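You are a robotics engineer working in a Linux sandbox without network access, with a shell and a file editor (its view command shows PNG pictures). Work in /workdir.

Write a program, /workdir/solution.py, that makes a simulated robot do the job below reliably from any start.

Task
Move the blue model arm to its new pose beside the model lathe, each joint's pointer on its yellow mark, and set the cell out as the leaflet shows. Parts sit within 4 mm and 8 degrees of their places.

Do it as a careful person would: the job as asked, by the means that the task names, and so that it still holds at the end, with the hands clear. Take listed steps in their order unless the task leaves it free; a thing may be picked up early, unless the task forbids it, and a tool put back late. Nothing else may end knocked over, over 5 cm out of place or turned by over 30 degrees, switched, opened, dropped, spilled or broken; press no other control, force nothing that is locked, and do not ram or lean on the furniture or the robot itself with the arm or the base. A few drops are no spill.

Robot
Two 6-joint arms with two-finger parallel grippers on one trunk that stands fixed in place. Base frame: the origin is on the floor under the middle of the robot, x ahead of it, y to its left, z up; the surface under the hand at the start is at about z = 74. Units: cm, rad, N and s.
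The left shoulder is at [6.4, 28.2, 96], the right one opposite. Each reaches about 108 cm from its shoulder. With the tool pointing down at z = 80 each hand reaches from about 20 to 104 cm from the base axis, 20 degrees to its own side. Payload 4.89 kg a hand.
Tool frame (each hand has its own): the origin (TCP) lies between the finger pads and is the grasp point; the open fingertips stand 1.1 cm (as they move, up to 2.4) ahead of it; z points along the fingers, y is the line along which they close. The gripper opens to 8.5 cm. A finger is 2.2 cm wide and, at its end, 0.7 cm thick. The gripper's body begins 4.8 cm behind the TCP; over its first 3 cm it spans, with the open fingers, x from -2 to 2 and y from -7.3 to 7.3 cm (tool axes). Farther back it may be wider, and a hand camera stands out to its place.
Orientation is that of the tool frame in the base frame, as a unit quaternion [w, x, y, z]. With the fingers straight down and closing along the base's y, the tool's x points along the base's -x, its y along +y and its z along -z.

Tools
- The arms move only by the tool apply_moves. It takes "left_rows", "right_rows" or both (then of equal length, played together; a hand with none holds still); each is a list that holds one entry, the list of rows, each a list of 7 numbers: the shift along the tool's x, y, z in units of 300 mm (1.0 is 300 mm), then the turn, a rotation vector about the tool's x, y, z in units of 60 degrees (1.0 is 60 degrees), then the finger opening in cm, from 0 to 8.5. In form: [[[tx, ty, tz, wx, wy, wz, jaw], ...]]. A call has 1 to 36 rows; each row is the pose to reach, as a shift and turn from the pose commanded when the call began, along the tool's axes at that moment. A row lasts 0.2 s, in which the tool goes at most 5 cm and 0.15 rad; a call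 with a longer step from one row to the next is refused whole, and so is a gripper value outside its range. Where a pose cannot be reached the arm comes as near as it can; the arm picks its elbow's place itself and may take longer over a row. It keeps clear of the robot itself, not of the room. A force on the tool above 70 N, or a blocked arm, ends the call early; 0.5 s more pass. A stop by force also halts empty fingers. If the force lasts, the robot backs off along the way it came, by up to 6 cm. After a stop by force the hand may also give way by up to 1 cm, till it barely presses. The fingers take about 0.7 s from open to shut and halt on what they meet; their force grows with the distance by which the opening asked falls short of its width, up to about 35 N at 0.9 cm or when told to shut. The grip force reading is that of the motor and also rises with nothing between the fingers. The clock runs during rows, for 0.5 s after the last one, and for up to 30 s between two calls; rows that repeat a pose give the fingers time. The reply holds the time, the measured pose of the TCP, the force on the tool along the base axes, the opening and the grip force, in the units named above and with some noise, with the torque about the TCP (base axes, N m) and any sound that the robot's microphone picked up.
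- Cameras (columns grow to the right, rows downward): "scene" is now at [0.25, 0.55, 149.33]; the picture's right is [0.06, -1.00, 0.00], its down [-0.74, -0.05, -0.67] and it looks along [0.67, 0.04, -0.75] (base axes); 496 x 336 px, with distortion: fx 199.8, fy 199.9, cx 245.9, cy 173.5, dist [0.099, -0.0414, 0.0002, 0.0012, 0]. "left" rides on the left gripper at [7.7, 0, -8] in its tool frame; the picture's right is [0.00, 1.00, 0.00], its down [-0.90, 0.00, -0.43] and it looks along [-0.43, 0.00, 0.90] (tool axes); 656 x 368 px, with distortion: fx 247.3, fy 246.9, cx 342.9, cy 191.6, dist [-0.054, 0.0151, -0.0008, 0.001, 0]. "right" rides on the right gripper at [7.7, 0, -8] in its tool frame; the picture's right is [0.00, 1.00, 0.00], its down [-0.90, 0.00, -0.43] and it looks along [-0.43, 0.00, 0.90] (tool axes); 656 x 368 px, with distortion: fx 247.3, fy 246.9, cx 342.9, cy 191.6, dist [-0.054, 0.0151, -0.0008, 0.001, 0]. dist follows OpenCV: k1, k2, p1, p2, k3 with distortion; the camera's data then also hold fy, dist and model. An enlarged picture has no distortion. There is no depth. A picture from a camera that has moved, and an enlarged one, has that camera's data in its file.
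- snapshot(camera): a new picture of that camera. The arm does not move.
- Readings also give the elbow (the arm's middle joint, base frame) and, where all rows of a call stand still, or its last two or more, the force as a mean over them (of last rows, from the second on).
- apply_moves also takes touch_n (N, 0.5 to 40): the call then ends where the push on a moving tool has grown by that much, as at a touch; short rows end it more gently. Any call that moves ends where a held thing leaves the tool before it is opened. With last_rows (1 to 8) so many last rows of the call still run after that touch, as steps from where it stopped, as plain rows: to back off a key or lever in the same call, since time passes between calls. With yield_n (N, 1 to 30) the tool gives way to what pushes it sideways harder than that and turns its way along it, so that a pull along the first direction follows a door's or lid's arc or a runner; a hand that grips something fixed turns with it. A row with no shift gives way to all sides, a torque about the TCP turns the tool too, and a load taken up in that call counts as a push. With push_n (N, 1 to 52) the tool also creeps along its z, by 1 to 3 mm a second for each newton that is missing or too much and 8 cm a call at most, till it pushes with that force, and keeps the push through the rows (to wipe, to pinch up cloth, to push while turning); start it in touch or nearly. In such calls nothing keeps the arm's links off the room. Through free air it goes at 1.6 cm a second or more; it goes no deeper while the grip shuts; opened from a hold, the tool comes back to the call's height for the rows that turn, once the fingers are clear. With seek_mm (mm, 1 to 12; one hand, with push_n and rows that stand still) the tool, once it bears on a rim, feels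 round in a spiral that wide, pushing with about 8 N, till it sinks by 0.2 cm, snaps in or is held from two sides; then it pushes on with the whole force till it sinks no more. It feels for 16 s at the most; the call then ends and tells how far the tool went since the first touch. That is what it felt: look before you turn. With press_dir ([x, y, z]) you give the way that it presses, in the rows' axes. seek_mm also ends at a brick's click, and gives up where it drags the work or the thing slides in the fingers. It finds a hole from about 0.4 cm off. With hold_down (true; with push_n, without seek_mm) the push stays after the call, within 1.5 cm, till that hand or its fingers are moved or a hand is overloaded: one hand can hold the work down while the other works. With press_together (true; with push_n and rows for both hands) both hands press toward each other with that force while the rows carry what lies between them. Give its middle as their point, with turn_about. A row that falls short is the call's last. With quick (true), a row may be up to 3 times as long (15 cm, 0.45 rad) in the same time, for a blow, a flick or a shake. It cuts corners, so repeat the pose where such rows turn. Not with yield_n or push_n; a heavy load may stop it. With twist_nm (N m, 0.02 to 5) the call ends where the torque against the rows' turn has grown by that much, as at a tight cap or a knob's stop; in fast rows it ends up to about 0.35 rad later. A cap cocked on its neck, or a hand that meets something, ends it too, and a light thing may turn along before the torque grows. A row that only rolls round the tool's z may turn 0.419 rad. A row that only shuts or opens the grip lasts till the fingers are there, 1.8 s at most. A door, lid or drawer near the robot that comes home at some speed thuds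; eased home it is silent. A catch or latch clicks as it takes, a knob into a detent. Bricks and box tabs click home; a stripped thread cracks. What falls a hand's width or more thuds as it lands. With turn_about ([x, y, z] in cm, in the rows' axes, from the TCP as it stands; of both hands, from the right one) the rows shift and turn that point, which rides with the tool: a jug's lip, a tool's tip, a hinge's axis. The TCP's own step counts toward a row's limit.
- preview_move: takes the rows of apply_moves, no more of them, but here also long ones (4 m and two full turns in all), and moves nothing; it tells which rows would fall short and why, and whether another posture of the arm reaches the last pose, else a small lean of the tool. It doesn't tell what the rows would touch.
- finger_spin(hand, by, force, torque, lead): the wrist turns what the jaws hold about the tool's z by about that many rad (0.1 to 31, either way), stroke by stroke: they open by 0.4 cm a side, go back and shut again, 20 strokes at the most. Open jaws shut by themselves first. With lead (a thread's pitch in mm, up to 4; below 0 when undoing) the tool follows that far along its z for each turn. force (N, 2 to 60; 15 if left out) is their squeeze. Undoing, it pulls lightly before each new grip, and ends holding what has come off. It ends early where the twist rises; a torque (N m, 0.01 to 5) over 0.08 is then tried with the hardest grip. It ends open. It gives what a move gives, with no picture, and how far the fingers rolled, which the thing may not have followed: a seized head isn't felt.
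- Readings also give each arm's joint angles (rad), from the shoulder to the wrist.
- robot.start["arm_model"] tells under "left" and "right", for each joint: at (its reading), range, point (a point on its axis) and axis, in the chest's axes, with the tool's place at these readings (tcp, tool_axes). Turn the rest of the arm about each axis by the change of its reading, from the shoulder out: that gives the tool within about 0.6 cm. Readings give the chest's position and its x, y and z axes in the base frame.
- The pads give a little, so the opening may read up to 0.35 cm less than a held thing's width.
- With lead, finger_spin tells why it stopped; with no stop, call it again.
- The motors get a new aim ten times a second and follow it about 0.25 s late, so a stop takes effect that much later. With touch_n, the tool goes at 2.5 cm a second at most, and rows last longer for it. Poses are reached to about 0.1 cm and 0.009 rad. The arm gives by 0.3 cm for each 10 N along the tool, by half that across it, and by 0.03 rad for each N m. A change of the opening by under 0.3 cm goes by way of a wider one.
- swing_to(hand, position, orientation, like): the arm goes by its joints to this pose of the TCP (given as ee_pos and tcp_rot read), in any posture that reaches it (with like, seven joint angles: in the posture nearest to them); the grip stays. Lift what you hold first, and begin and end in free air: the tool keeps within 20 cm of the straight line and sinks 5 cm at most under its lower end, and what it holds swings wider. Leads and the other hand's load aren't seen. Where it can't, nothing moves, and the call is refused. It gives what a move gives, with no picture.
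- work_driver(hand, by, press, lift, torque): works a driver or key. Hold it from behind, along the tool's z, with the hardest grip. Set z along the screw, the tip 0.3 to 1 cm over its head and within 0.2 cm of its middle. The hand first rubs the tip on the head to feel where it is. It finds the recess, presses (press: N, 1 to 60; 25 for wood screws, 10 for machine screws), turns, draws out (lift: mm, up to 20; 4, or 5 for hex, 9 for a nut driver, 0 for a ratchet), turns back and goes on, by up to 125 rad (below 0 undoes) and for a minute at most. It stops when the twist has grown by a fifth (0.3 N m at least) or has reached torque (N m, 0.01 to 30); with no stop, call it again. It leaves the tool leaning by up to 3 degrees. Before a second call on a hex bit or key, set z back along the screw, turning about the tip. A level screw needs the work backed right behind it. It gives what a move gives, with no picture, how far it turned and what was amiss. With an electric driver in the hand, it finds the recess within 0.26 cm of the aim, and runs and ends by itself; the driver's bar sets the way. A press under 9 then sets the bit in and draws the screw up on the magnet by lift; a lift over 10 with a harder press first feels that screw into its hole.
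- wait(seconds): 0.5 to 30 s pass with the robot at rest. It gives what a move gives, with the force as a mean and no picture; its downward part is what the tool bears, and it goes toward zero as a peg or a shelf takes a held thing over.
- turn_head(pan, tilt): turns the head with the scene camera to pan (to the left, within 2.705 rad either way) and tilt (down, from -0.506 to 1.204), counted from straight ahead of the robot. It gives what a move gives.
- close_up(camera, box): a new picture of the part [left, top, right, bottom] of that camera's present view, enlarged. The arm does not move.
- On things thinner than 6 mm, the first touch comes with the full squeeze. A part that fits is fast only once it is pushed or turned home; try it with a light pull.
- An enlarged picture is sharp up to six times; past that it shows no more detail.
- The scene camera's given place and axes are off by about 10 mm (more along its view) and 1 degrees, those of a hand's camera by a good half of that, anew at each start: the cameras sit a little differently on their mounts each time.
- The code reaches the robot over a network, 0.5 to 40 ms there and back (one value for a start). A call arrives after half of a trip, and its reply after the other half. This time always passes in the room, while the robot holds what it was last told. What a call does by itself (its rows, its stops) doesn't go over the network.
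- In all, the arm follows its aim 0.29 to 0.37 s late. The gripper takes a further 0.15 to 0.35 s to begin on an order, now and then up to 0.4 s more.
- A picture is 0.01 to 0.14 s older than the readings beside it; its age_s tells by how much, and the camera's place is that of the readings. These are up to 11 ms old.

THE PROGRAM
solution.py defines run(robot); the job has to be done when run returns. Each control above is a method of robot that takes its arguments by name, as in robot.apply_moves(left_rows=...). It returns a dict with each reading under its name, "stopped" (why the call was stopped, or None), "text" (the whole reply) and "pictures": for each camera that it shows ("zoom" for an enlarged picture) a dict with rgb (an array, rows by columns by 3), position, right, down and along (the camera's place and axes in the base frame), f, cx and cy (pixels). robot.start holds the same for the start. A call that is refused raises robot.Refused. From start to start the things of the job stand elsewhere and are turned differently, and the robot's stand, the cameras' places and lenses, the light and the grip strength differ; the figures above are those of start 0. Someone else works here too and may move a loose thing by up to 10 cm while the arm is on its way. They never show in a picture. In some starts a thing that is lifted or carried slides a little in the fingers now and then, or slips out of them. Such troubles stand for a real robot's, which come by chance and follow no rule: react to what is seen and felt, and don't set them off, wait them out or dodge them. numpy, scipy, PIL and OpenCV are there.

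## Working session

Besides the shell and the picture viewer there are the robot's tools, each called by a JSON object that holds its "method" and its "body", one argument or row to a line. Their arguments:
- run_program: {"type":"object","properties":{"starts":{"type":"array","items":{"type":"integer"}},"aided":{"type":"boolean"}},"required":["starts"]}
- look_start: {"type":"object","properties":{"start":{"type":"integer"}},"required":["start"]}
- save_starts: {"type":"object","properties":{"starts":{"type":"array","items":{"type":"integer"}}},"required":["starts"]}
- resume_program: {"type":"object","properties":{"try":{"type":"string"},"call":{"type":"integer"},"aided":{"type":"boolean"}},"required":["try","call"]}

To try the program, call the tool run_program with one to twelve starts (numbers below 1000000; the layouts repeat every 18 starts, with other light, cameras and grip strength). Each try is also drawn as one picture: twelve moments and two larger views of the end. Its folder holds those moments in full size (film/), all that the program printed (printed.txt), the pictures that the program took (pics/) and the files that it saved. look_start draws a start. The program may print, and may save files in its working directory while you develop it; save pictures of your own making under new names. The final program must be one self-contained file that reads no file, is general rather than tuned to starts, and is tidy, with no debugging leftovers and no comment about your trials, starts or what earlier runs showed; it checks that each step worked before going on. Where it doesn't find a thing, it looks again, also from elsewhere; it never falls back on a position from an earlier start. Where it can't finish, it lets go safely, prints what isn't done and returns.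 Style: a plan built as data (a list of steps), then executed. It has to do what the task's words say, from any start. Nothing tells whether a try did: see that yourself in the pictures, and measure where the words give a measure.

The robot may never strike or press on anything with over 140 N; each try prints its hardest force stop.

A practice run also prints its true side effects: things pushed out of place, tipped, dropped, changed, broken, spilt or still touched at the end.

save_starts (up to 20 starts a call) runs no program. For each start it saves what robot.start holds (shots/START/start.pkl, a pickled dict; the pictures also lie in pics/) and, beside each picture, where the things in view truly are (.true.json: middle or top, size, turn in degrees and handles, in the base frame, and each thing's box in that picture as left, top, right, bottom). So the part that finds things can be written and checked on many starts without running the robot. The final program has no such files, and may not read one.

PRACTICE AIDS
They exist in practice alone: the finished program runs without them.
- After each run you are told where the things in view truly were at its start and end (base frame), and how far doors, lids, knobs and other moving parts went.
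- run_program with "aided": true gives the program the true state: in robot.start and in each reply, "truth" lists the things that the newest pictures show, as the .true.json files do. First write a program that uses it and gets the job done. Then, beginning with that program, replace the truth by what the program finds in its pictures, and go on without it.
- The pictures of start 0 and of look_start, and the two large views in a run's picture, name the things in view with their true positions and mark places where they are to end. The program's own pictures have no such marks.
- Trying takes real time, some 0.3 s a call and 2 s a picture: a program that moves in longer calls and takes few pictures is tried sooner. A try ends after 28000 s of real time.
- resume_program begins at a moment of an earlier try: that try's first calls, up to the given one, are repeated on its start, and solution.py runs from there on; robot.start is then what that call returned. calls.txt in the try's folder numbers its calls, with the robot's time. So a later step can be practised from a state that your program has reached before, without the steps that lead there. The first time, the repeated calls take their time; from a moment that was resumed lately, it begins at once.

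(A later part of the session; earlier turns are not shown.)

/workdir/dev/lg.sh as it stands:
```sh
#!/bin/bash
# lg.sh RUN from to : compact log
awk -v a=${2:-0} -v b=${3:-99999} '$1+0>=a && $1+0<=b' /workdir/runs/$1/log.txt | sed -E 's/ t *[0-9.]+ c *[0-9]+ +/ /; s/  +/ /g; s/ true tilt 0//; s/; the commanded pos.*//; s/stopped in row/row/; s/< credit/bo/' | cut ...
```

```bash
cd /workdir; cat dev/p1*.py dev/p2*.py dev/p3*.py
```

```text
"""Set out the model cell as its leaflet shows.

Lengths are in cm, angles in degrees, and poses are 4 x 4 matrices.  A part's
own frame has its origin under the middle of its foot and its front toward -y.
"""
import itertools
from collections import Counter
from dataclasses import dataclass, field, replace
from functools import cached_property

import cv2
import numpy as np
from scipy.sparse import csr_matrix
from scipy.sparse.csgraph import dijkstra
from scipy.spatial import KDTree
from scipy.spatial.distance import cdist
from scipy.spatial.transform import Rotation


class Trouble(Exception):
    """A step did not work; the message says what was seen or felt."""


# ---------------------------------------------------------------- poses

def shift(x=0.0, y=0.0, z=0.0):
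    pose = np.eye(4)
    pose[:3, 3] = x, y, z
    return pose


def turn(axis, degrees):
    i, j = {"x": (1, 2), "y": (2, 0), "z": (0, 1)}[axis]
    c, s = np.cos(np.radians(degrees)), np.sin(np.radians(degrees))
    pose = np.eye(4)
    pose[i, i], pose[i, j], pose[j, i], pose[j, j] = c, -s, s, c
    return pose


def tool_down(yaw):
    """The tool with its fingers straight down; at yaw 0 its camera is on the -x side."""
    return turn("z", yaw) @ np.diag([-1.0, 1, -1, 1])


def nudge(step):
    """The pose of a shift (three numbers) and a rotation vector (three more)."""
    pose = shift(*step[:3])
    pose[:3, :3] = cv2.Rodrigues(np.radians(np.asarray(step[3:6], float)))[0]
    return pose


def step_of(pose):
    """The reverse of nudge."""
    return np.r_[pose[:3, 3], Rotation.from_matrix(pose[:3, :3]).as_rotvec(degrees=True)]


def inverse(pose):
    back = np.eye(4)
    back[:3, :3] = pose[:3, :3].T
    back[:3, 3] = -pose[:3, :3].T @ pose[:3, 3]
    return back


def carry(pose, points):
    """Points of a frame, or of each of many frames, in the frame that it stands in."""
    return np.asarray(points, float) @ pose[..., :3, :3].swapaxes(-1, -2) + pose[..., None, :3, 3]


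def apart(one, other):
    """The distance and the angle between two poses."""
    step = step_of(inverse(one) @ other)
    return norm(step[:3]), norm(step[3:])


def within(one, other, distance, angle):
    return all(np.less(apart(one, other), (distance, angle)))


def heading(pose):
    return np.degrees(np.arctan2(pose[1, 0], pose[0, 0]))


def lean(pose):
    return np.degrees(np.arccos(np.clip(pose[2, 2], -1, 1)))


def wrap(degrees):
    return (degrees + 180.0) % 360.0 - 180.0


def norm(vectors):
    return np.sqrt(dot(vectors, vectors))


def dot(one, other):
    return np.einsum("...i,...i", one, other)


def spread(low, high, pitch):
    """The middles of equal pieces, about pitch long, between low and high."""
    count = max(1, int(round(abs(high - low) / pitch)))
    return low + (high - low) * (np.arange(count) + 0.5) / count


def grid(*ticks):
    return np.stack(np.meshgrid(*ticks, indexing="ij"), -1).reshape(-1, len(ticks))


# ---------------------------------------------------------------- solids

@dataclass(eq=False)
class Solid:
    """A box, or a cylinder round its own z, on one link of a thing."""
    colour: str
    pose: np.ndarray
    half: np.ndarray
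    round: bool
    link: int = 0
    fine: float = 0.0       # how many pixels a cm a picture needs to show its edges
    taper: tuple = (0, 0)   # by what part a box's x and y shrink from its middle to its top

    def edges(self, eye, pitch):
        """Points on the edges and on the outline seen from eye, and points a little further on."""
        marks = []
        if self.round:
            radius, _, half = self.half
            for a, z in grid(spread(0, 2 * np.pi, min(pitch / radius, 0.6)), [-half, half]):
                marks.append([radius * np.cos(a), radius * np.sin(a), z, -np.sin(a), np.cos(a), 0])
            x, y, _ = carry(inverse(self.pose), [eye])[0]
            if np.hypot(x, y) > 1.5 * radius:
                sides = np.arctan2(y, x) + np.arccos(radius / np.hypot(x, y)) * np.array([-1, 1])
                for a, z in grid(sides, spread(-half, half, pitch)):
                    marks.append([radius * np.cos(a), radius * np.sin(a), z, 0, 0, 1])
        else:
            for axis in np.flatnonzero(self.half > 0.2):
                along = spread(0.1 - self.half[axis], self.half[axis] - 0.1, pitch)
                sides = [along if i == axis else [-h, h] for i, h in enumerate(self.half)]
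                marks += [[*point, *np.eye(3)[axis]] for point in grid(*sides)]
        marks = np.array(marks)
        pairs = np.stack([marks[:, :3], marks[:, :3] + 0.01 * marks[:, 3:]], 1)
        pairs[..., :2] *= 1 - pairs[..., 2:] / self.half[2] * self.taper
        return carry(self.pose, pairs)

    def skin(self, pitch):
        """Points all over the surface."""
        points = grid(*[np.linspace(-h, h, int(np.ceil(2 * h / pitch)) + 1) for h in self.half])
        points = points[(np.abs(points) >= self.half - 1e-9).any(1)]
        if self.round:
            flat = points[:, :2]
            flat *= (np.abs(flat).max(1) / np.maximum(norm(flat), 1e-9))[:, None]
        return carry(self.pose, points)


def bounds(span):
    """A span is a pair of bounds, or a width about zero."""
    return (-span / 2, span / 2) if np.isscalar(span) else span


def box(colour, xs, ys, zs, frame=np.eye(4), **more):
    low, high = np.array([bounds(xs), bounds(ys), bounds(zs)], float).T
    return Solid(colour, frame @ shift(*(low + high) / 2), (high - low) / 2, False, **more)


def rod(colour, radius, axis, span, at=(0, 0, 0), **more):
    low, high = bounds(span)
    onto = {"x": turn("y", 90), "y": turn("x", -90), "z": np.eye(4)}[axis]
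    pose = shift(*at) @ onto @ shift(z=(low + high) / 2)
    return Solid(colour, pose, np.array([radius, radius, (high - low) / 2]), True, **more)


class Body:
    """Solids, each standing where its link does."""

    def __init__(self, solids, links):
        poses = np.array([links[solid.link] @ solid.pose for solid in solids])
        self.back = np.linalg.inv(poses)
        self.half = np.array([solid.half for solid in solids])[:, None]
        self.round = np.array([solid.round for solid in solids])[:, None]
        self.taper = np.array([solid.taper for solid in solids])[:, None]
        reach = (np.abs(poses[:, :3, :3]) @ self.half.swapaxes(1, 2))[..., 0]
        self.low, self.high = (poses[:, :3, 3] - reach).min(0), (poses[:, :3, 3] + reach).max(0)
        self.middle, self.radius = (self.low + self.high) / 2, norm(self.high - self.low) / 2

    def clearance(self, centres, radii, enough):
        """The distance from each of the balls to the body, up to enough."""
        gaps = np.full(len(centres), float(enough))
        near = norm(centres - np.clip(centres, self.low, self.high)) - radii < enough
        if near.any():
            local = carry(self.back, centres[near])
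            out = np.abs(local) - self.half
            out[..., 0] = np.where(self.round, norm(local[..., :2]) - self.half[..., 0], out[..., 0])
            out[..., 1] = np.where(self.round, out[..., 0].clip(max=0), out[..., 1])
            distance = norm(out.clip(min=0)) + out.max(-1).clip(max=0)
            gaps[near] = (distance.min(0) - radii[near]).clip(max=enough)
        return gaps

    def entries(self, eye, points, swell=0.0):
        """For each solid, the part of the way from eye to each point at which it is met; else inf."""
        origin = carry(self.back, [eye])
        way = carry(self.back, points) - origin + 1e-9
        half = self.half.copy()
        half[..., :2] *= 1 - self.taper
        half = np.maximum(half + swell, 1e-3)
        one, other = (-half - origin) / way, (half - origin) / way
        first, last = np.minimum(one, other), np.maximum(one, other)
        a, b = dot(way[..., :2], way[..., :2]), dot(way[..., :2], origin[..., :2])
        square = b * b - a * (dot(origin[..., :2], origin[..., :2]) - half[..., 0] ** 2)
        root = np.sqrt(square.clip(min=0))
        first = np.maximum(first.max(-1), np.where(self.round, (-b - root) / a, -np.inf))
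        last = np.minimum(last.min(-1), np.where(self.round, (-b + root) / a, np.inf))
        return np.where((first < last) & (last > 0), first, np.inf)

    def reached(self, eye, points, swell=0.0):
        """The part of the way from eye to each point at which the body is met; else inf."""
        rays, middle = points - eye, self.middle - eye
        near = dot(middle, middle) - (rays @ middle) ** 2 / dot(rays, rays) < (self.radius + 0.5) ** 2
        parts = np.full(len(points), np.inf)
        parts[near] = self.entries(eye, points[near], swell).min(0)
        return parts

    def hides(self, eye, points, swell):
        return self.reached(eye, points, swell) < 1


# ---------------------------------------------------------------- the things of the cell

JOINTS = ("turret", "shoulder", "elbow", "wrist")
DETENT = 15.0
FOLDED = (0, -30, 60, 15)   # the joint angles from which a search for the model arm sets out
DIALS = ((2.42, 0, 2.2), (0, 1.54, 1.72), (1.42, 1.33, 0), (1.1, 1.0, 0))    # what each pointer points at, on its link
PEG_HEIGHT = 1.1


def arm_links(angles):
    """The poses of the model arm's five links in the frame of its base."""
    turret = turn("z", angles[0])
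    upper = turret @ shift(z=6.0) @ turn("y", angles[1])
    fore = upper @ shift(z=10.5) @ turn("y", angles[2])
    hand = fore @ shift(x=9.5) @ turn("y", angles[3])
    return np.array([np.eye(4), turret, upper, fore, hand])


@dataclass(eq=False)
class Grasp:
    tool: np.ndarray        # the tool's pose on the link
    width: float
    opening: float
    link: int = 0
    merit: float = 0.0      # how many cm of clearance it is worth over the other grasps


@dataclass(eq=False)
class Sign:
    """A mark that tells how a thing is turned: a point on it, one beside it, and how their tones differ."""
    on: tuple
    beside: tuple
    differs: np.ndarray
    link: int = 0


BRIGHTER, DARKER = np.array([1.1, 1.1, 1.1]), np.array([-2.5, -2.5, -2.5])
REDDER = np.array([3.0, 0, -3.0])


@dataclass(eq=False)
class Model:
    name: str
    solids: list
    foot: tuple = (0, 0)    # its size in x and y
    places: tuple = ()      # where it belongs on the board
    signs: list = field(default_factory=list)
    grasps: list = field(default_factory=list)
    alike: int = 1          # in how many turns about z its outline is much the same
    same: int = 1           # in how many it is quite the same


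@dataclass(eq=False, frozen=True)
class Thing:
    model: Model
    pose: np.ndarray
    angles: tuple = FOLDED
    pivot: np.ndarray = field(default_factory=shift)    # the frame on it along and about which it is varied

    @cached_property
    def links(self):
        return self.pose @ arm_links(self.angles)

    @cached_property
    def body(self):
        return Body(self.model.solids, self.links)

    def skin(self, pitch):
        return np.vstack([carry(self.links[s.link], s.skin(pitch)) for s in self.model.solids])

    def varied(self, step):
        """The thing after a shift (three numbers), a turn (three) and a move of its joints (four)."""
        return replace(self, pose=self.pose @ self.pivot @ nudge(step) @ inverse(self.pivot),
                       angles=self.angles + step[6:10])

    def freedom(self, slack):
        """How far it may be off in each of those ten ways; only the model arm has joints."""
        slack = slack if self.model.solids[-1].link else slack[:6]
        return np.r_[slack, np.zeros(10 - len(slack))]

    def tool(self, grasp):
        return self.links[grasp.link] @ grasp.tool


def top_grasps(height, width, opening, yaws, along=(0,), tilts=(0,), merit=0.0):
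    """Grasps from above, also off the middle and leaning about the line of closing."""
    return [Grasp(shift(z=height) @ turn("z", yaw) @ shift(x=x) @ turn("y", tilt) @ tool_down(0),
                  width, opening, merit=merit - abs(x) / 3 - abs(tilt) / 30)
            for yaw in yaws for x in along for tilt in tilts]


def limb_grasps(link, point, tilts, width, opening):
    """Grasps across a link of the model arm; the first of the tilts is the best."""
    return [Grasp(shift(*point) @ turn("y", tilt) @ tool_down(yaw), width, opening, link,
                  merit=-abs(tilt - tilts[0]) / 40 - 0.5 * (link == 2 and yaw == 0))
            for tilt in tilts for yaw in (180, 0)]


PLINTH = Model("plinth", [
    box("dark", 5.6, 5.6, (0, 2.2)),
    box("dark", 5.6, 5.6, (0.94, 0.96), fine=20),
    rod("grey", 0.4, "z", (2.2, 3.15), (-1.5, 0, 0), fine=20),
    rod("grey", 0.25, "z", (2.2, 3.2), (1.5, 0, 0), fine=20),
], (5.6, 5.6), [(7.5, -8.5, 0)], [Sign((0, -2.52, 2.2), (x, -2.4, 2.2), BRIGHTER) for x in (-1, 1)],
    top_grasps(2.3, 5.6, 7.6, (0, 90, 180, 270), tilts=(0, -15, 15)), alike=4)

ARM = Model("arm", [
    rod("blue", 2.8, "z", (0, 2.2)),
    rod("blue", 1.95, "z", (2.2, 3.2), link=1),
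    box("blue", 2.4, 2.65, (3.2, 6), link=1, fine=np.inf),
    rod("blue", 2.1, "y", 3.0, (0, 0, 6), link=1),
    rod("dark", 1.28, "y", 3.6, (0, 0, 6), link=1),
    box("blue", 2.2, 2.0, (0, 10.5), link=2, taper=(0.135, 0)),
    rod("blue", 1.78, "y", 2.6, (0, 0, 10.5), link=2),
    rod("dark", 0.98, "y", 3.2, (0, 0, 10.5), link=2),
    box("blue", 1.58, 1.6, (0, 9.5), turn("y", 90), link=3, taper=(0.175, 0)),
    box("light", (-3.6, 0), 1.4, 1.85, link=3),
    rod("blue", 1.4, "y", 1.9, (9.5, 0, 0), link=3),
    rod("dark", 0.66, "y", 2.5, (9.5, 0, 0), link=3),
    rod("blue", 0.65, "x", (0, 2.7), link=4),
    rod("dark", 0.78, "x", (2.7, 3.9), link=4),
    rod("grey", 1.08, "x", (3.9, 4.3), link=4),
], (5.6, 5.6), [(7.5, -8.5, 2.2)], [Sign((0, -2.8, 0.85), (x, -2.62, 0.85), REDDER) for x in (-1, 1)],
    limb_grasps(2, (0, 0, 5.2), (52, 42, 62, -10, -30), 2.0, 4.2)
    + [Grasp(turn("z", yaw) @ shift(0, -0.9, 2.5) @ turn("x", tilt) @ tool_down(270), 5.6, 7.2, merit=-1.0)
       for yaw in range(0, 360, 10) for tilt in (45, 55, 62)])
BASE_GRASPS = [Grasp(turn("z", yaw) @ shift(0, -0.9, 2.1) @ turn("x", tilt) @ tool_down(90), 5.6, 8.0,
                     merit=-abs(yaw + 30) / 20) for yaw, tilt in ((-30, 57), (-42, 56), (-15, 60), (0, 60))]
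FOREARM_GRASPS = limb_grasps(3, (6.0, 0, 0.9), (-25, -35, -15, -45, -55), 1.6, 4.0)
HAND_GRASPS = [replace(grasp, tool=grasp.tool @ shift(z=-1))
               for grasp in limb_grasps(4, (3.5, 0, 0), (-20, -5, -35, 10, 25), 2.1, 4.0)]

STATION = Model("station", [
    box("light", 4.8, 6.4, (0, 5.84)),
    box("grey", 5.0, 6.6, (5.84, 6.0)),
    box("grey", 3.8, (-3.22, -3.2), (0.9, 4.2), fine=np.inf),
    box("dark", (-1.16, 0.18), 5.16, (6.0, 6.38)),
    rod("light", 0.88, "z", (6.0, 6.28), (1.3, 1.23, 0)),
    box("yellow", (1.43, 1.7), (-3.1, -1.6), (6.0, 7.8)),
], (4.8, 6.4), [(15, -2.5, 0)], [Sign((x, -2.35, 7.2), (1.3, -0.6, 6.0), REDDER) for x in (1.43, 1.7)],
    top_grasps(4.5, 5.0, 7.0, (90, 270), tilts=(0, -20, 20))
    + top_grasps(4.5, 6.6, 8.5, (0, 180), tilts=(0, -20, 20), merit=-0.5), alike=2)

DRILL = Model("drill", [
    box("grey", 5.4, 10, (0, 16.5)),
    box("dark", (-2.72, -2.7), 8.6, (7.6, 12.5), fine=np.inf),
    box("light", (-2.72, -2.7), 9.2, (1.3, 5.8), fine=np.inf),
], (5.4, 10), [(16.5, 8.8, 0)],
    [Sign((-0.2, -5, 10.2), (-0.2, -5, 14), REDDER), Sign((-2.72, 0, 11.6), (-2.72, 0, 14.5), DARKER / 2)],
    top_grasps(13.7, 5.4, 7.6, (90, 270), tilts=(0, -15, 15)), alike=2)

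MAGAZINE = Model("magazine", [
    box("dark", 4, 4, (0, 1.2)),
    rod("grey", 0.87, "z", (1.2, 5.8)),
    *[rod("grey", 0.18, "z", (1.2, 7), (x, y, 0)) for x in (-0.89, 0.89) for y in (-0.89, 0.89)],
], (4, 4), [(-2, -10.5, 0)],
    [Sign((0, y, 1.2), (x, 1.2 * y, 1.2), DARKER) for y in (-1.25, 1.25) for x in (-0.8, 0.8)],
    top_grasps(5.2, 2.1, 4.4, (0, 90, 180, 270), tilts=(0, -20, 20)), alike=4, same=2)

FENCE = Model("fence", [
    box("yellow", 2.2, 10, (0, 0.95)),
    box("yellow", 0.6, 10, (8.4, 10)),
    box("yellow", 0.6, (-5, -4.44), (0.95, 8.4)),
    box("yellow", 0.6, (4.44, 5), (0.95, 8.4)),
], (2.2, 10), [(20.5, -8, 0), (-19.37, -8, 0)],
    grasps=top_grasps(9.2, 0.6, 3.0, (90, 270), along=(0, -2, 2), tilts=(0, -20, 20)), alike=2, same=2)

PARTS = {"drill": DRILL, "arm": ARM, "first fence": FENCE, "second fence": FENCE,      # the biggest first
         "station": STATION, "plinth": PLINTH, "magazine": MAGAZINE}
FLAT_ON_BOARD = (PLINTH, STATION, DRILL, MAGAZINE, FENCE)

# What is fixed stands in the board's frame, whose origin is the middle of its top.
BOARD = Model("board", [box("board", 44, 30, (-1.2, 0))])
BOARD_HEIGHT = 75.2
PARKED, PARKED_RADIUS = (-10.5, -8), 3.03
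TALLEST = 19.0
TABLE = Model("table", [box("table", 130, (-22, 50), (-4, -1.2))])
PEGS = Model("pegs", [box("grey", 0.8, 0.75 * model.foot[1], (0, PEG_HEIGHT), shift(*place))
                      for model in FLAT_ON_BOARD for place in model.places])
LATHE = Model("lathe", [
    box("light", (-19, 10), (5.4, 14.6), (0, 6.8)),
    box("light", (-19, -8.6), (5.3, 14.6), (6.8, 14.3)),
    box("light", (0.5, 10), (5.3, 14.6), (6.8, 14.3)),
    box("grey", (-8.6, 0.5), (8.5, 14.8), (6.8, 14.2)),
])
LEAFLET = Model("leaflet", [
    box("table", 46, (20, 44), (-1.2, 9.8)),
    box("light", 42, (0, 1), (0, 33), shift(0, 22, 9.8) @ turn("x", -36)),
])



def over_board(points):
    return (np.abs(points[:, :2]) < (22, 15)).all(1)


def over_table(points):
    return (np.abs(points[:, 0]) < 64) & (points[:, 1] > -22)
```

```bash
cd /workdir; cat dev/p5*.py; cat dev/load.py; cat /tmp/b1.py; cat dev/ed.py; cat /tmp/o1 /tmp/o2 | grep -E '^(8|16|17) '
```

```text
# ---------------------------------------------------------------- pictures

LATTICE, FAR = 3, 200.0     # the pitch in pixels of the rays cast through a picture, and their depth


def pose_of_picture(picture):
    pose = shift(*picture["position"])
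    axes = np.column_stack([picture["right"], picture["down"], picture["along"]])
    pose[:3, :3] = Rotation.from_matrix(axes).as_matrix()
    return pose


def sample(image, pixels):
    """The image's values at pixels given in an array of rows by columns by 2."""
    return cv2.remap(image, pixels.astype(np.float32), None, cv2.INTER_LINEAR, borderMode=cv2.BORDER_REPLICATE)


def in_sight(eye, points, balls, others):
    """Which of the points have neither one of the balls nor one of the other things between them and the eye."""
    middles, radii = balls[0] - eye, balls[1]
    outside = norm(middles) > radii + 1
    middles, radii, rays = middles[outside], radii[outside], points - eye
    along, length = rays @ middles.T, dot(rays, rays)[:, None]
    nearest = (along / length).clip(0, 1)
    free = (dot(middles, middles) - 2 * nearest * along + nearest ** 2 * length > radii ** 2).all(1)
    for other in others:
        free[free] = ~other.body.hides(eye, points[free], 0.15)
    return free


class Camera:
    """A camera, with what is learnt of it: how it truly sits on its mount, and how it sees the board's grey."""

    def __init__(self, link, name, hand=None):
        picture = link.robot.start["pictures"][name]
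        self.link, self.name, self.hand = link, name, hand
        self.focal, self.centre = picture["f"], np.array([picture["cx"], picture["cy"]])
        self.size = np.array(picture["rgb"].shape[1::-1])
        self.seat = (inverse(hand.pose) if hand else np.eye(4)) @ pose_of_picture(picture)
        self.mount = np.eye(4)
        self.white = np.zeros(3)

    @property
    def pose(self):
        return (self.hand.pose if self.hand else np.eye(4)) @ self.seat @ self.mount

    def viewpoint(self, target, azimuth, elevation, distance):
        """The tool pose from which the camera sees the target clear of the fingers."""
        sight = shift(*target) @ turn("z", azimuth + 90) @ turn("x", 90 + elevation) @ shift(z=-distance)
        return sight @ turn("x", -10) @ inverse(self.seat @ self.mount)

    def shoot(self, points, balls):
        """An enlarged picture of the points, or None if they are out of view."""
        seen = carry(inverse(self.pose), points)
        pixels = self.focal * seen[:, :2] / np.maximum(seen[:, 2:], 1) + self.centre
        low, high = pixels.min(0).clip(0, self.size), pixels.max(0).clip(0, self.size)
        if (high - low).min() < 4:
            return None
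        half = np.clip(0.52 * (high - low), self.size[1] / 10, self.size / 2)
        middle = np.clip((low + high) / 2, half, self.size - half)
        frame = np.round(np.r_[middle - half, middle + half]).astype(int).tolist()
        return View(self, self.link.call("close_up", camera=self.name, box=frame)["pictures"]["zoom"], balls)


class View:
    """A picture without distortion, and the balls that enclosed the robot when it was taken."""

    def __init__(self, camera, picture, balls):
        self.camera, self.balls = camera, balls
        self.given = pose_of_picture(picture)
        if camera.hand:     # the hand's reading tells the camera's place better than the picture does
            self.given[:3, 3] = camera.hand.pose[:3, 3] - self.given[:3, :3] @ inverse(camera.seat)[:3, 3]
        self.focal, self.centre = picture["f"], np.array([picture["cx"], picture["cy"]])
        self.size = np.array(picture["rgb"].shape[1::-1])
        self.tone = cv2.GaussianBlur(np.log(picture["rgb"].astype(np.float32) + 20), (0, 0), 0.6)

    @property
    def pose(self):
        return self.given @ self.camera.mount

    @property
    def eye(self):
        return self.pose[:3, 3]

    @cached_property
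    def lattice(self):
        """The far ends of rays all over the picture, and which of them pass the robot."""
        pixels = grid(*[np.arange(0, size, LATTICE) for size in self.size[::-1]])[:, ::-1]
        ends = carry(self.pose, FAR * np.c_[(pixels - self.centre) / self.focal, np.ones(len(pixels))])
        return ends, self.shows(ends)

    def project(self, seen):
        """The pixels of points given in the camera's frame."""
        return self.focal * seen[..., :2] / np.maximum(seen[..., 2:], 1e-3) + self.centre

    def pixels(self, points):
        return self.project(carry(inverse(self.pose), points))

    def shows(self, points, others=()):
        """Which of the points are in the picture, with neither the robot nor other things before them."""
        pixels = self.pixels(points)
        return ((pixels > 3) & (pixels < self.size - 4)).all(-1) & in_sight(self.eye, points, self.balls, others)

    def crossings(self, pixels, across, scale, reach, ink):
        """Where edges, or inked lines, cross each pixel's normal: three offsets in cm, and their strengths."""
        pitch = max(0.6 / np.median(scale), reach / 14)
        steps = int(np.ceil(reach / pitch)) + 3
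        offsets = np.arange(-steps, steps + 1) * pitch
        line = pixels[:, None] + across[:, None] * np.outer(scale, offsets)[..., None]
        beside = (across[:, ::-1] * [-1, 1] * np.maximum(1.0, 0.05 * scale)[:, None])[:, None]
        profile = sum(sample(self.tone, line + k * beside) for k in range(-2, 3)) / 5
        if ink:
            grey, gap = profile.mean(2), min(max(2, round(0.1 / pitch)), steps - 2)
            rises = np.array([np.roll(grey, gap, 1), np.roll(grey, -gap, 1)]) - grey
            response = np.where(rises.min(0) > 0.01, rises.mean(0), 0)
        else:
            gap = 2
            response = norm(sum(np.roll(profile, k, 1) / k for k in (-2, -1, 1, 2))) / 2.6
        before, after = np.roll(response, 1, 1), np.roll(response, -1, 1)
        peak = (response > before) & (response >= after) & (response > 0.025)
        peak[:, :gap + 1] = peak[:, -gap - 1:] = False
        exact = offsets + pitch * (after - before) / np.maximum(2 * (2 * response - before - after), 1e-6)
        best = np.argsort(-response * peak, 1)[:, :3]
        strength = np.take_along_axis(response * peak, best, 1)
        return np.take_along_axis(exact, best, 1), strength / (strength + (0.04 if ink else 0.1))


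# ---------------------------------------------------------------- fitting models to pictures

def printed_lines():
    """Points on the outlines printed on the board, and points a little further on."""
    lines = []
    for model in FLAT_ON_BOARD:
        for place in model.places:
            outline = box("dark", model.foot[0] + 0.155, model.foot[1] + 0.155, 1e-3, shift(*place))
            lines.append(outline.edges(None, 0.3)[::2])
    angles = spread(0, 2 * np.pi, 0.1)[:, None] + [0, 0.003]
    lines.append(np.stack([np.cos(angles), np.sin(angles), 0 * angles], -1) * PARKED_RADIUS + [*PARKED, 0])
    return np.vstack(lines)


def visible_marks(thing, view, others, ink):
    """The marks that the view should show, in the frames of their links, and those links."""
    if ink:
        sets = [(printed_lines(), 0)]
    else:
        pitch = np.clip(thing.body.radius / 16, 0.25, 0.8)
        sets = [(solid.edges(carry(inverse(thing.links[solid.link]), [view.eye])[0], pitch), solid.link)
                for solid in thing.model.solids if solid.fine < view.focal / norm(thing.body.middle - view.eye)]
    marks = np.vstack([pairs for pairs, _ in sets])
    links = np.concatenate([np.full(len(pairs), link) for pairs, link in sets])
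    points = carry(thing.links[links], marks)[:, 0]
    shown = view.shows(points, others) & ~thing.body.hides(view.eye, points, -0.03)
    return marks[shown], links[shown]


def fit(thing, views, others, slack, reaches, cameras=(), ink=False):
    """Move a thing till its edges lie on those in the views; also the mounts of the cameras named.

    slack tells how far off its shift (three numbers), its turn (three) and its joints (four) may be.
    The result is the thing and, for each view and link, the number of marks looked for and the number found.
    """
    slack = np.r_[thing.freedom(slack), np.tile([1.0] * 3 + [0.8] * 3, len(cameras))]
    free = np.flatnonzero(slack)
    mounts = [camera.mount for camera in cameras]

    def posed(x):
        for i, camera in enumerate(cameras):
            camera.mount = mounts[i] @ nudge(x[10 + 6 * i:])
        return thing.varied(x)

    x, counts = np.zeros(len(slack)), np.zeros((len(views), len(thing.links), 2))
    for reach in reaches:
        trial = posed(x)
        sought = [visible_marks(trial, view, others, ink) for view in views]
        seen = []
        for step in [0, *np.eye(len(x))[free] * 1e-3]:
            links = posed(x + step).links
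            seen.append([carry((inverse(view.pose) @ links)[on], marks) for view, (marks, on) in zip(views, sought)])
        found = []
        for i, view in enumerate(views):
            pixels = np.array([view.project(state[i]) for state in seen])
            distance, way = norm(seen[0][i][:, 0]), pixels[0, :, 1] - pixels[0, :, 0]
            clear = norm(way) * distance > 0.0025 * view.focal
            if clear.any():
                pixels, distance, way = pixels[:, clear, 0], distance[clear], way[clear]
                across, scale = way[:, ::-1] * [-1, 1] / norm(way)[:, None], view.focal / distance
                found.append((dot(pixels[1:] - pixels[0], across).T / scale[:, None] / 1e-3,
                              *view.crossings(pixels[0], across, scale, reach, ink), distance,
                              np.c_[np.full(len(way), i), sought[i][1][clear]]))
        if not found:
            return posed(x), counts
        slopes, offsets, strengths, distance, owner = map(np.concatenate, zip(*found))
        step = np.zeros(len(free))
        for width in reach * np.geomspace(0.7, 0.2, 8):
            pull = strengths * np.exp(-0.5 * ((offsets - (slopes @ step)[:, None]) / width) ** 2)
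            aim = dot(pull, offsets) / np.maximum(pull.sum(1), 1e-9)
            weight = pull.sum(1).clip(max=1) / (0.06 + 0.003 * distance) ** 2
            step = np.linalg.solve(slopes.T * weight @ slopes + np.diag(slack[free] ** -2),
                                   slopes.T @ (weight * aim) - x[free] / slack[free] ** 2)
        x[free] += step
    miss = np.abs(offsets - (slopes @ step)[:, None])
    met = ((miss < 0.05 + 0.001 * distance[:, None]) & (strengths > 0.25)).any(1)
    np.add.at(counts, tuple(owner.T), np.c_[np.ones(len(met)), met])
    return posed(x), counts


def support(counts):
    """The part of the marks looked for that was found; it is less if they were few, or if a link lacks its own."""
    sought, found = counts.sum(0).T
    return min(found.sum() / max(sought.sum(), 40), 0.25 + np.min((found + 8) / (sought + 8)))


def spot_board(view):
    """The board's rough pose: where a rectangle of its size is paler within than the brown table without."""
    rim = [([x, -15, 0], [0, 1, 0]) for x in spread(-20, 20, 3)]
    rim += [([22 * side, y, 0], [-side, 0, 0]) for side in (-1, 1) for y in spread(-14, 7, 3)]
    pairs = np.array([[np.add(point, np.multiply(inward, sign * depth)) for sign in (1, -1)]
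                      for point, inward in rim for depth in (1, 2.5, 4)]).reshape(-1, 3)
    middles = grid(np.arange(45, 95), np.arange(-30, 31), [BOARD_HEIGHT])
    pale = view.tone @ np.float32([-1, 0, 1.6])
    best = (-np.inf, None)
    for yaw in range(-126, -53, 3):
        values = sample(pale, view.pixels(middles[:, None] + carry(turn("z", yaw), pairs)))
        contrast = (values[:, ::2] - values[:, 1::2]).clip(-0.4, 0.4).mean(1)
        if contrast.max() > best[0]:
            best = (contrast.max(), shift(*middles[contrast.argmax()]) @ turn("z", yaw))
    return best[1]

import glob,sys,os,pickle,json,time
for _f in sorted(glob.glob('/workdir/dev/p[0-9]_*.py')): exec(compile(open(_f).read(),_f,'exec'),globals())
np.set_printoptions(suppress=True,linewidth=220,precision=3)
def mont(ims,cols,sc=1.0,out='/tmp/m.png'):
    h=max(i.shape[0] for i in ims)+2; w=max(i.shape[1] for i in ims)+2; o=[]
    for im in ims:
        c=np.zeros((h,w,3),np.uint8); c[:im.shape[0],:im.shape[1]]=im
        o.append(cv2.resize(c,None,fx=sc,fy=sc,interpolation=cv2.INTER_AREA if sc<1 else cv2.INTER_CUBIC) if sc!=1 else c)
    while len(o)%cols: o.append(o[0]*0)
    cv2.imwrite(out,np.vstack([np.hstack(o[i:i+cols]) for i in range(0,len(o),cols)]))
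def records(run):
    out=[]
    with open(glob.glob(f'/workdir/runs/{run}/rec.pkl')[0],'rb') as f:
        while True:
            try: out.append(pickle.load(f))
            except EOFError: return out
def zooms(run): return [(i,k['camera'],r) for i,(n,k,r) in enumerate(records(run)) if n=='close_up']
def upright(p):
    im=p['rgb'][...,::-1].copy(); return im[::-1,::-1].copy() if p['down'][2]>0.05 else im
def text(im,s,y=14): cv2.putText(im,str(s),(3,y),0,0.5,(0,255,0),1); return im
class Fake:
    Refused=RuntimeError
    def __init__(s,start): s.start=start
def rebuild(run):
    """cell and views (with .n = call number, .truth) from a record"""
    rec=records(run); cell=Cell(Fake(rec[0][2])); cams={c.name:c for c in [cell.scene,*cell.cameras.values()]}; views=[]
    for i,(n,k,r) in enumerate(rec):
        cell.link.readings.update(r)
        if n=='close_up':
            v=View(cams[k['camera']],r['pictures']['zoom'],[np.concatenate(b) for b in zip(*[h.balls() for h in cell.hands])])
            v.n=i; v.truth=r.get('truth'); v.rgb=r['pictures']['zoom']['rgb']; v.tools={h.side:h.pose for h in cell.hands}; views.append(v)
    return cell,views
def draw(v,things,others=(),ink=False,S=1.0,col=(0,255,0)):
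    im=cv2.resize(v.rgb[...,::-1],None,fx=S,fy=S,interpolation=cv2.INTER_CUBIC)
    for t in things:
        m,l=visible_marks(t,v,[o for o in others if o is not t],ink)
        if len(m):
            for u in (v.pixels(carry(t.links[l],m)[:,0])+.5)*S-.5: im[int(round(u[1])),int(round(u[0]))]=col
    if v.given[2,1]>0.05: im=im[::-1,::-1].copy()
    return text(im,f'{getattr(v,"n","")} {v.camera.name}')
NAMES={'model plinth':PLINTH,'model station':STATION,'model drilling machine':DRILL,'model magazine':MAGAZINE,'model fence':FENCE,'blue model arm':ARM}
def truths(lists):
    seen={}; joints={}
    for L in lists:
        for t in L or []:
            if t['name'] in NAMES: seen[(t['name'],round(t['centre'][0]/3),round(t['centre'][1]/3)) if t['name']=='model fence' else t['name']]=t
            elif 'now' in t: joints[t['name']]=t['now']
    out=[]
    for t in seen.values():
        m=NAMES[t['name']]; T=shift(*t['centre'][:2],t['foot_top_z'][0])@turn('z',t['yaw'])
        if t['tilt']>3: T=shift(*t['centre'])@turn('y',-t['tilt'])@turn('z',t['yaw'])@shift(z=-t['size'][2]/2)
        out.append(Thing(m,T,np.array([joints.get('model '+k,d) for k,d in zip(('turret','upper arm','forearm','wrist'),(0,-30,60,15))]) if m is ARM else (0,0,0,0)))
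    return out
def calibrated(run):
    cell,views=rebuild(run); f=f'/tmp/cal_{run}.pkl'; cams=[cell.scene,*cell.cameras.values()]
    if not os.path.exists(f):
        cell.set_board(spot_board(views[0])); b,c=fit(cell.ground[0],views[:1],cell.fixed,[5,5,0,0,0,5],[3,1.5,.8]); cell.set_board(b.pose)
        b,c=fit(b,views[:18],cell.fixed,[5,5,0,0,0,3],[4,2.5,1.5,.8,.5],cams); cell.set_board(b.pose)
        b,c=fit(b,views[:18],cell.fixed,[5,5,0,0,0,3],[.5,.3,.2,.15],cams,True)
        pickle.dump((b.pose,[c.mount for c in cams]),open(f,'wb'))
    b,ms=pickle.load(open(f,'rb')); cell.set_board(b)
    for c,m in zip(cams,ms): c.mount=m
    return cell,views
RUNS=[os.path.basename(p) for p in sorted(glob.glob('/workdir/runs/01[23]_*'))]
def whiten(cell,views):
    pts=carry(cell.board,grid(spread(-21,21,1),spread(-14,2,1),[0]))
    for c in [cell.scene,*cell.cameras.values()]:
        c.white=np.median(np.vstack([sample(v.tone,v.pixels(pts)[None])[0][v.shows(pts,cell.fixed)] for v in views if v.camera is c]),0)
def spots(cell,xs,ys):
    g=grid(xs,ys,[-1.2]); g[(np.abs(g[:,0])<22)&(np.abs(g[:,1])<15),2]=0
    g=carry(cell.board,g); ok=np.ones(len(g),bool)
    for t in cell.fixed: ok&=~t.body.hides(g[0]+[0,0,1e4],g+[0,0,.5],1.0)
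    return g[ok]
def err(t,T):
    best=None
    for u in T:
        if u.model is t.model:
            for k in range(t.model.same):
                s=step_of(inverse(u.pose@turn('z',360*k/t.model.same))@t.pose); s[:2]=(t.pose-u.pose)[:2,3]
                if best is None or norm(s[:3])+abs(s[5])/100<norm(best[:3])+abs(best[5])/100: best=np.r_[s,(np.array(t.angles)-u.angles)]
    return best if t.model is ARM or best is None else best[:6]
class _Cam:
    def __init__(s,name,mount): s.hand=None; s.name=name; s.mount=mount; s.white=np.zeros(3)
def oldviews(run,names):
    cams={'left':_Cam('left',nudge([-.445,-.135,-1.462,.056,.585,.279])),'right':_Cam('right',nudge([-.112,.227,-1.17,.086,.351,-.42]))}; out=[]
    for p in pickle.load(open(glob.glob(f'/workdir/runs/{run}*/pics.pkl')[0],'rb')):
        if p['name'] in names:
            v=View(cams[p['hand']],p,(np.array([[0,0,-999.]]),np.array([1.]))); v.rgb=p['rgb']; v.n=p['name']; out.append(v)
    return out
def layout(k):
    st=pickle.load(open(f'/workdir/shots/{k}/start.pkl','rb')); cell=Cell(Fake(st))
    L=[json.load(open(f))['things'] for f in glob.glob(f'/workdir/shots/{k}/pics/*.true.json')]; T=truths(L)
    p=st['pictures']['scene']; v=View(cell.scene,p,None); cell.set_board(spot_board(v)); v.balls=[np.concatenate(b) for b in zip(*[h.balls() for h in cell.hands])]; b=cell.board; cell.rough=b
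    cell.set_board(shift(59+5*round((b[0,3]+2*(k==15)-59)/5),5*round(b[1,3]/5),75.2)@turn('z',-90))
    for t in T:
        n=[n for n in PARTS if PARTS[n] is t.model and n not in cell.parts][0]; cell.parts[n]=replace(t,angles=np.array(FOLDED,float))
    for h in cell.hands: put(cell,h,shift(34,SIDES[h.side]*47,110)@tool_down(0))
    return cell
def put(cell,h,pose):
    q=Rotation.from_matrix(pose[:3,:3]).as_quat(); cell.link.readings[h.side+'_tcp_rot']=[q[3],*q[:3]]; cell.link.readings[h.side+'_ee_pos']=pose[:3,3].tolist(); h.aim=pose
_ALLG=[g for m in (PLINTH,ARM,STATION,DRILL,MAGAZINE,FENCE) for g in m.grasps]+BASE_GRASPS+FOREARM_GRASPS+HAND_GRASPS
def restore(run,n):
    """cell as it was at checkpoint n (nearest at or before), readings of call n, and all views"""
    ck=pickle.load(open(glob.glob(f'/workdir/runs/{run}/ck.pkl')[0],'rb')); d=ck[max(k for k in ck if k<=n)]; rec=records(run)
    st=dict(rec[0][2]); st['pictures']={n:dict(f=1,cx=1,cy=1,rgb=np.zeros((2,2,3)),position=[0,0,0],right=[1,0,0],down=[0,1,0],along=[0,0,1]) for n in('scene','left','right')}
    c=Cell(Fake(st)); cams={m.name:m for m in (c.scene,*c.cameras.values())}
    for m,v in zip(cams.values(),d.pop('cams')): vars(m).update(v)
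    for h,v in zip(c.hands,d.pop('hands')): vars(h).update(v); h.grasp=None if v['grasp'] is None else _ALLG[v['grasp']]
    c.parts={n:Thing(PARTS[n],*v) for n,v in d.pop('parts').items()}; vars(c).update(d); c.set_board(c.board)
    views={}
    for i,(nm,k,r) in enumerate(rec):
        c.link.readings.update(r)
        if i==n: keep=dict(c.link.readings)
        if nm=='close_up':
            v=View(cams[k['camera']],r['pictures']['zoom'],[np.concatenate(b) for b in zip(*[h.balls() for h in c.hands])])
            v.n=i; v.truth=r.get('truth'); v.rgb=r['pictures']['zoom']['rgb']; v.tools={h.side:h.pose for h in c.hands}; views[i]=v
    c.link.readings=keep
    if n not in ck:
        for h in c.hands: h.aim=h.pose
    return c,views
def rectify(v,T,o,u,w,ur,wr,S=60):
    """plane through o (frame T) spanned by u (right), w (up); ticks each cm"""
    us=np.arange(ur[0],ur[1],1/S); ws=np.arange(wr[1],wr[0],-1/S)
    P=np.array(o,float)+us[None,:,None]*np.array(u)+ws[:,None,None]*np.array(w)
    im=sample(v.rgb[...,::-1].copy(),v.pixels(carry(T,P.reshape(-1,3))).reshape(len(ws),len(us),2))
    im=(255*(im/255.)**0.6).astype(np.uint8)
    for a in np.arange(np.ceil(ur[0]),ur[1],1):
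        for b in np.arange(np.ceil(wr[0]),wr[1],1): cv2.circle(im,(int((a-ur[0])*S),int((wr[1]-b)*S)),2 if a==0 or b==0 else 1,(0,0,255) if a==0 or b==0 else (0,255,0),-1)
    return im
exec(open('/workdir/dev/load.py').read())
for k in map(int,sys.argv[1:]):
    cell=layout(k); out=[]; t0=time.time(); miss=set(PARTS)-set(cell.parts)
    for model,i in [(PLINTH,0),(ARM,0),(None,0),(STATION,0),(DRILL,0),(MAGAZINE,0),(FENCE,0),(FENCE,1)]:
        if model is None:
            if 'arm' not in cell.seated: continue
            L,R=cell.hands; cell.marks=dict(enumerate([135,30,15,-45])); rest=L.aim
            rooms=[access(cell,L,cell.parts['arm'],g,cell.standing('arm','plinth')) for g in BASE_GRASPS]
            room,g=max(zip(rooms,BASE_GRASPS),key=lambda o:o[0]+o[1].merit*(o[0]>TIGHT)); put(cell,L,cell.parts['arm'].tool(g)); cell.link.readings['left_finger_gap']=5.6; s=f'hold{BASE_GRASPS.index(g)}:{room:.1f}'
            for goal,G in (([0,30,15,15],FOREARM_GRASPS),([0,30,15,-45],HAND_GRASPS),([0,30,15,-45],HAND_GRASPS),([135,30,15,-45],FOREARM_GRASPS)):
                if np.allclose(goal,cell.parts['arm'].angles): continue
                path=joint_path(cell,np.array(goal,float))
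                if not path: s+=' NOPATH'; continue
                g=best_lead(cell,R,G,path)
                if not g and len(path)==2: path[1]=(path[0]+path[1])/2; g=best_lead(cell,R,G,path)
                s+=f' {G.index(g) if g else "NONE"}/{len(path)}'; cell.parts['arm']=replace(cell.parts['arm'],angles=path[-1])
            put(cell,L,rest); out.append(s); continue
        place=model.places[i]
        for n in range(4):
            job=None
            for name in sorted([n for n in cell.parts if PARTS[n] is model and n not in cell.seated],key=lambda n:apart(cell.parts[n].pose,cell.board@shift(*place))[0]):
                job=next_carry(cell,name,place)
                if job: break
            if not job: out.append(model.name[:3]+' FAIL'); break
            cell.parts[job.name]=replace(cell.parts[job.name],pose=job.goal); b=cell.on_board(job.goal)[:3,3]; done=norm(b-place)<.1 and job.name==name
            out.append(f'{job.name[:3]}{job.hand.side[0].upper()}{PARTS[job.name].grasps.index(job.grasp)}:{job.cost:.1f}'+('' if done else f'>({b[0]:.0f},{b[1]:.0f})'))
            if done: cell.seated[name]=place; break
    print(k,cell.board[:2,3].astype(int),*miss,' '.join(out),f'{time.time()-t0:.0f}s',flush=True)
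def sub(f,a,b,n=1):
    import glob
    f=glob.glob(f'/workdir/dev/{f}*.py')[0]; s=open(f).read()
    assert s.count(a)>=1 and (n==0 or s.count(a)==n),(f,s.count(a),a)
    open(f,'w').write(s.replace(a,b))
def func(f,name,new):
    """replace a top-level def/class (with decorators kept) by new text"""
    import glob,re
    f=glob.glob(f'/workdir/dev/{f}*.py')[0]; s=open(f).read()
    m=re.search(r'^(def|class) '+name+r'\b.*?(?=\n\n\n|\n*\Z)',s,re.S|re.M); assert m,name
    open(f,'w').write(s[:m.start()]+new.strip('\n')+s[m.end():])
def meth(f,name,new):
    import glob,re
    f=glob.glob(f'/workdir/dev/{f}*.py')[0]; s=open(f).read()
    m=re.search(r'^    def '+name+r'\b.*?(?=\n\n    def |\n\n    @|\n\n    # --|\n\n\n|\n*\Z)',s,re.S|re.M); assert m,name
    open(f,'w').write(s[:m.start()]+new.strip('\n')+s[m.end():])
16 [64  0] armL0:-2.3>(-1,-2) pliL9:1.7 armL0:-1.7 hold0:2.5 0/2 2/2 1/5 staR8:1.1 driR0:0.7 magL1:2.1 firL3:4.2 secL0:-1.0 31s
```

```bash
sleep 120; cat /tmp/o1 /tmp/o2 | grep -E '^(8|16|17) '; ps aux | grep b1.py | head -4; nproc; free -g; cd /workdir; dev/lg.sh 023_start80 95 150 | grep -v ' bo ' | cut -c1-220
```

```text
8 [64  5] pliL0:0.8 armR27:0.2>(-10,-8) armL0:-0.6 hold0:2.5 0/2 2/2 1/5 staL0:-0.8 driR0:0.0 magL7:1.8 firL0:4.0 secL0:-1.0 75s
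16 [64  0] armL0:-2.3>(-1,-2) pliL9:1.7 armL0:-1.7 hold0:2.5 0/2 2/2 1/5 staR8:1.1 driR0:0.7 magL1:2.1 firL3:4.2 secL0:-1.0 31s
17 [69 10] pliR7:2.1 armL1:-0.0 hold0:2.5 0/2 1/2 2/2 3/5 staL0:-0.2 driR0:0.3 magL1:0.5 firL0:6.1 secL0:-1.3 89s
agent     8082  0.0  0.0   3748  2288 ?        R    00:31   0:00 grep b1.py
2
               total        used        free      shared  buff/cache   available
Mem:               3           0           3           0           0           3
Swap:              0           0           0
 95 send left 7 {} True miss [ 0.05 0.04 -0.01] 0.1 F [ 0.6 0. -5.7] gap 5.59 
 98 < track arm [-0.09 1.97 2.05] yaw -72.1 lean 0.2 [ 0. -29.77 60.18 15.47] ERR [ 0.04 -0.04 0.05 1.95] trueJ [ 1.8 -30. 60. 15.4]
 98 < follow_load same
 98 > carry_over left False
 99 send left 12 {} True miss [-0.05 -0.06 -0.1 ] 0.3 F [-0.1 -0.4 -5.5] gap 5.59 
 100 < track arm [-2.12 -1.94 1.96] yaw -103.5 lean 0.2 [ 0. -29.77 60.18 15.47] ERR [ 0.04 -0. 0.06 2.56] trueJ [ 1.7 -30. 60. 15.2]
 100 < follow_load same
 101 send left 12 {} True miss [ 0. -0.03 -0.07] 0.3 F [ 0.1 -0.8 -4.2] gap 5.59 
 102 < track arm [-4.52 -5.81 1.95] yaw -134.4 lean 0.3 [ 0. -29.77 60.18 15.47] ERR [ 0.06 -0. 0.05 1.65] trueJ [ 1.7 -30. 60. 15.2]
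 102 < follow_load same
 103 send left 12 {} True miss [ 0.02 -0.04 -0.1 ] 0.2 F [ 0.1 0.3 -4.6] gap 5.59 
 104 < track arm [-7.16 -9.69 1.88] yaw -165.1 lean 0.2 [ 0. -29.77 60.18 15.47] ERR [-0.02 0.03 0.08 1.87] trueJ [ 1.6 -30. 60. 15.2]
 104 < follow_load same
 105 send left 8 {} True miss [-0. 0.03 -0.02] 0.2 F [-0.2 0.1 -5.5] gap 5.59 
 106 < track arm [-7.31 -9.81 7.01] yaw -172.8 lean 0.1 [ 0. -29.77 60.18 15.47] ERR [-0.04 -0.02 0.11 2.22] trueJ [ 1.6 -30.1 60. 15.1]
 106 < follow_load same
 107 send left 8 {} True miss [ 0.13 -0.09 0.02] 0.2 F [-0.1 0.2 -4.1] gap 5.59 
 108 < track arm [-7.26 -9.75 12.06] yaw 179.6 lean 0.3 [ 0. -29.77 60.18 15.47] ERR [ 0.02 -0.07 0.06 1.66] trueJ [ 1.6 -30.1 60. 15.1]
 108 < follow_load same
 109 send left 12 {} True miss [ 0.04 -0.06 -0.03] 0.2 F [-0.3 -0.5 -4.8] gap 5.59 
 110 < track arm [ -6.72 -10.04 9.34] yaw 150.0 lean 0.2 [ 0. -29.77 60.18 15.47] ERR [ 0.03 -0. 0.04 2.02] trueJ [ 1.5 -30.1 60. 15.1]
 110 < follow_load same
 111 send left 12 {} False miss [ 0.1 -0.1 0.09] 0.4 F [ 0.1 0.2 -0.1] gap 4.82 row 12 (left hand): the held thing left the tool
 111 TROUBLE in carry_over row 12 (left hand): the held thing left the tool
 111 PRINT set the arm on the plinth: row 12 (left hand): the held thing left the tool
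 111 > let_go
 111 > release left
 113 send left 20 {} False miss [-5.23 2.19 -3.13] 2.8 F [-4.7 3.2 -0.6] gap 7.22 row 12 (left hand): the force on the tool passed its limit at 83 N (the readings are from after the stop)
 113 TROUBLE in release row 12 (left hand): the force on the tool passed its limit at 83 N (the readings are from after the stop)
 113 PRINT let go: row 12 (left hand): the force on the tool passed its limit at 83 N (the readings are from after the stop)
 113 > let_go
 114 send left 14 {} False miss [-5.3 2.2 -2.61] 5.1 F [-6.8 3.8 0. ] gap 7.22 row 7 (left hand): the force on the tool passed its limit at 95 N (the readings are from after the stop)
 114 TROUBLE in let_go row 7 (left hand): the force on the tool passed its limit at 95 N (the readings are from after the stop)
 114 PRINT let go: row 7 (left hand): the force on the tool passed its limit at 95 N (the readings are from after the stop)
 114 > let_go
 115 send left 14 {} False miss [-5.34 2.16 -2.23] 6.9 F [-7.6 3.8 1.4] gap 7.22 row 7 (left hand): the force on the tool passed its limit at 95 N (the readings are from after the stop)
 115 TROUBLE in let_go row 7 (left hand): the force on the tool passed its limit at 95 N (the readings are from after the stop)
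 115 PRINT let go: row 7 (left hand): the force on the tool passed its limit at 95 N (the readings are from after the stop)
 115 === STEP find the parts
 115 > find_missing
```

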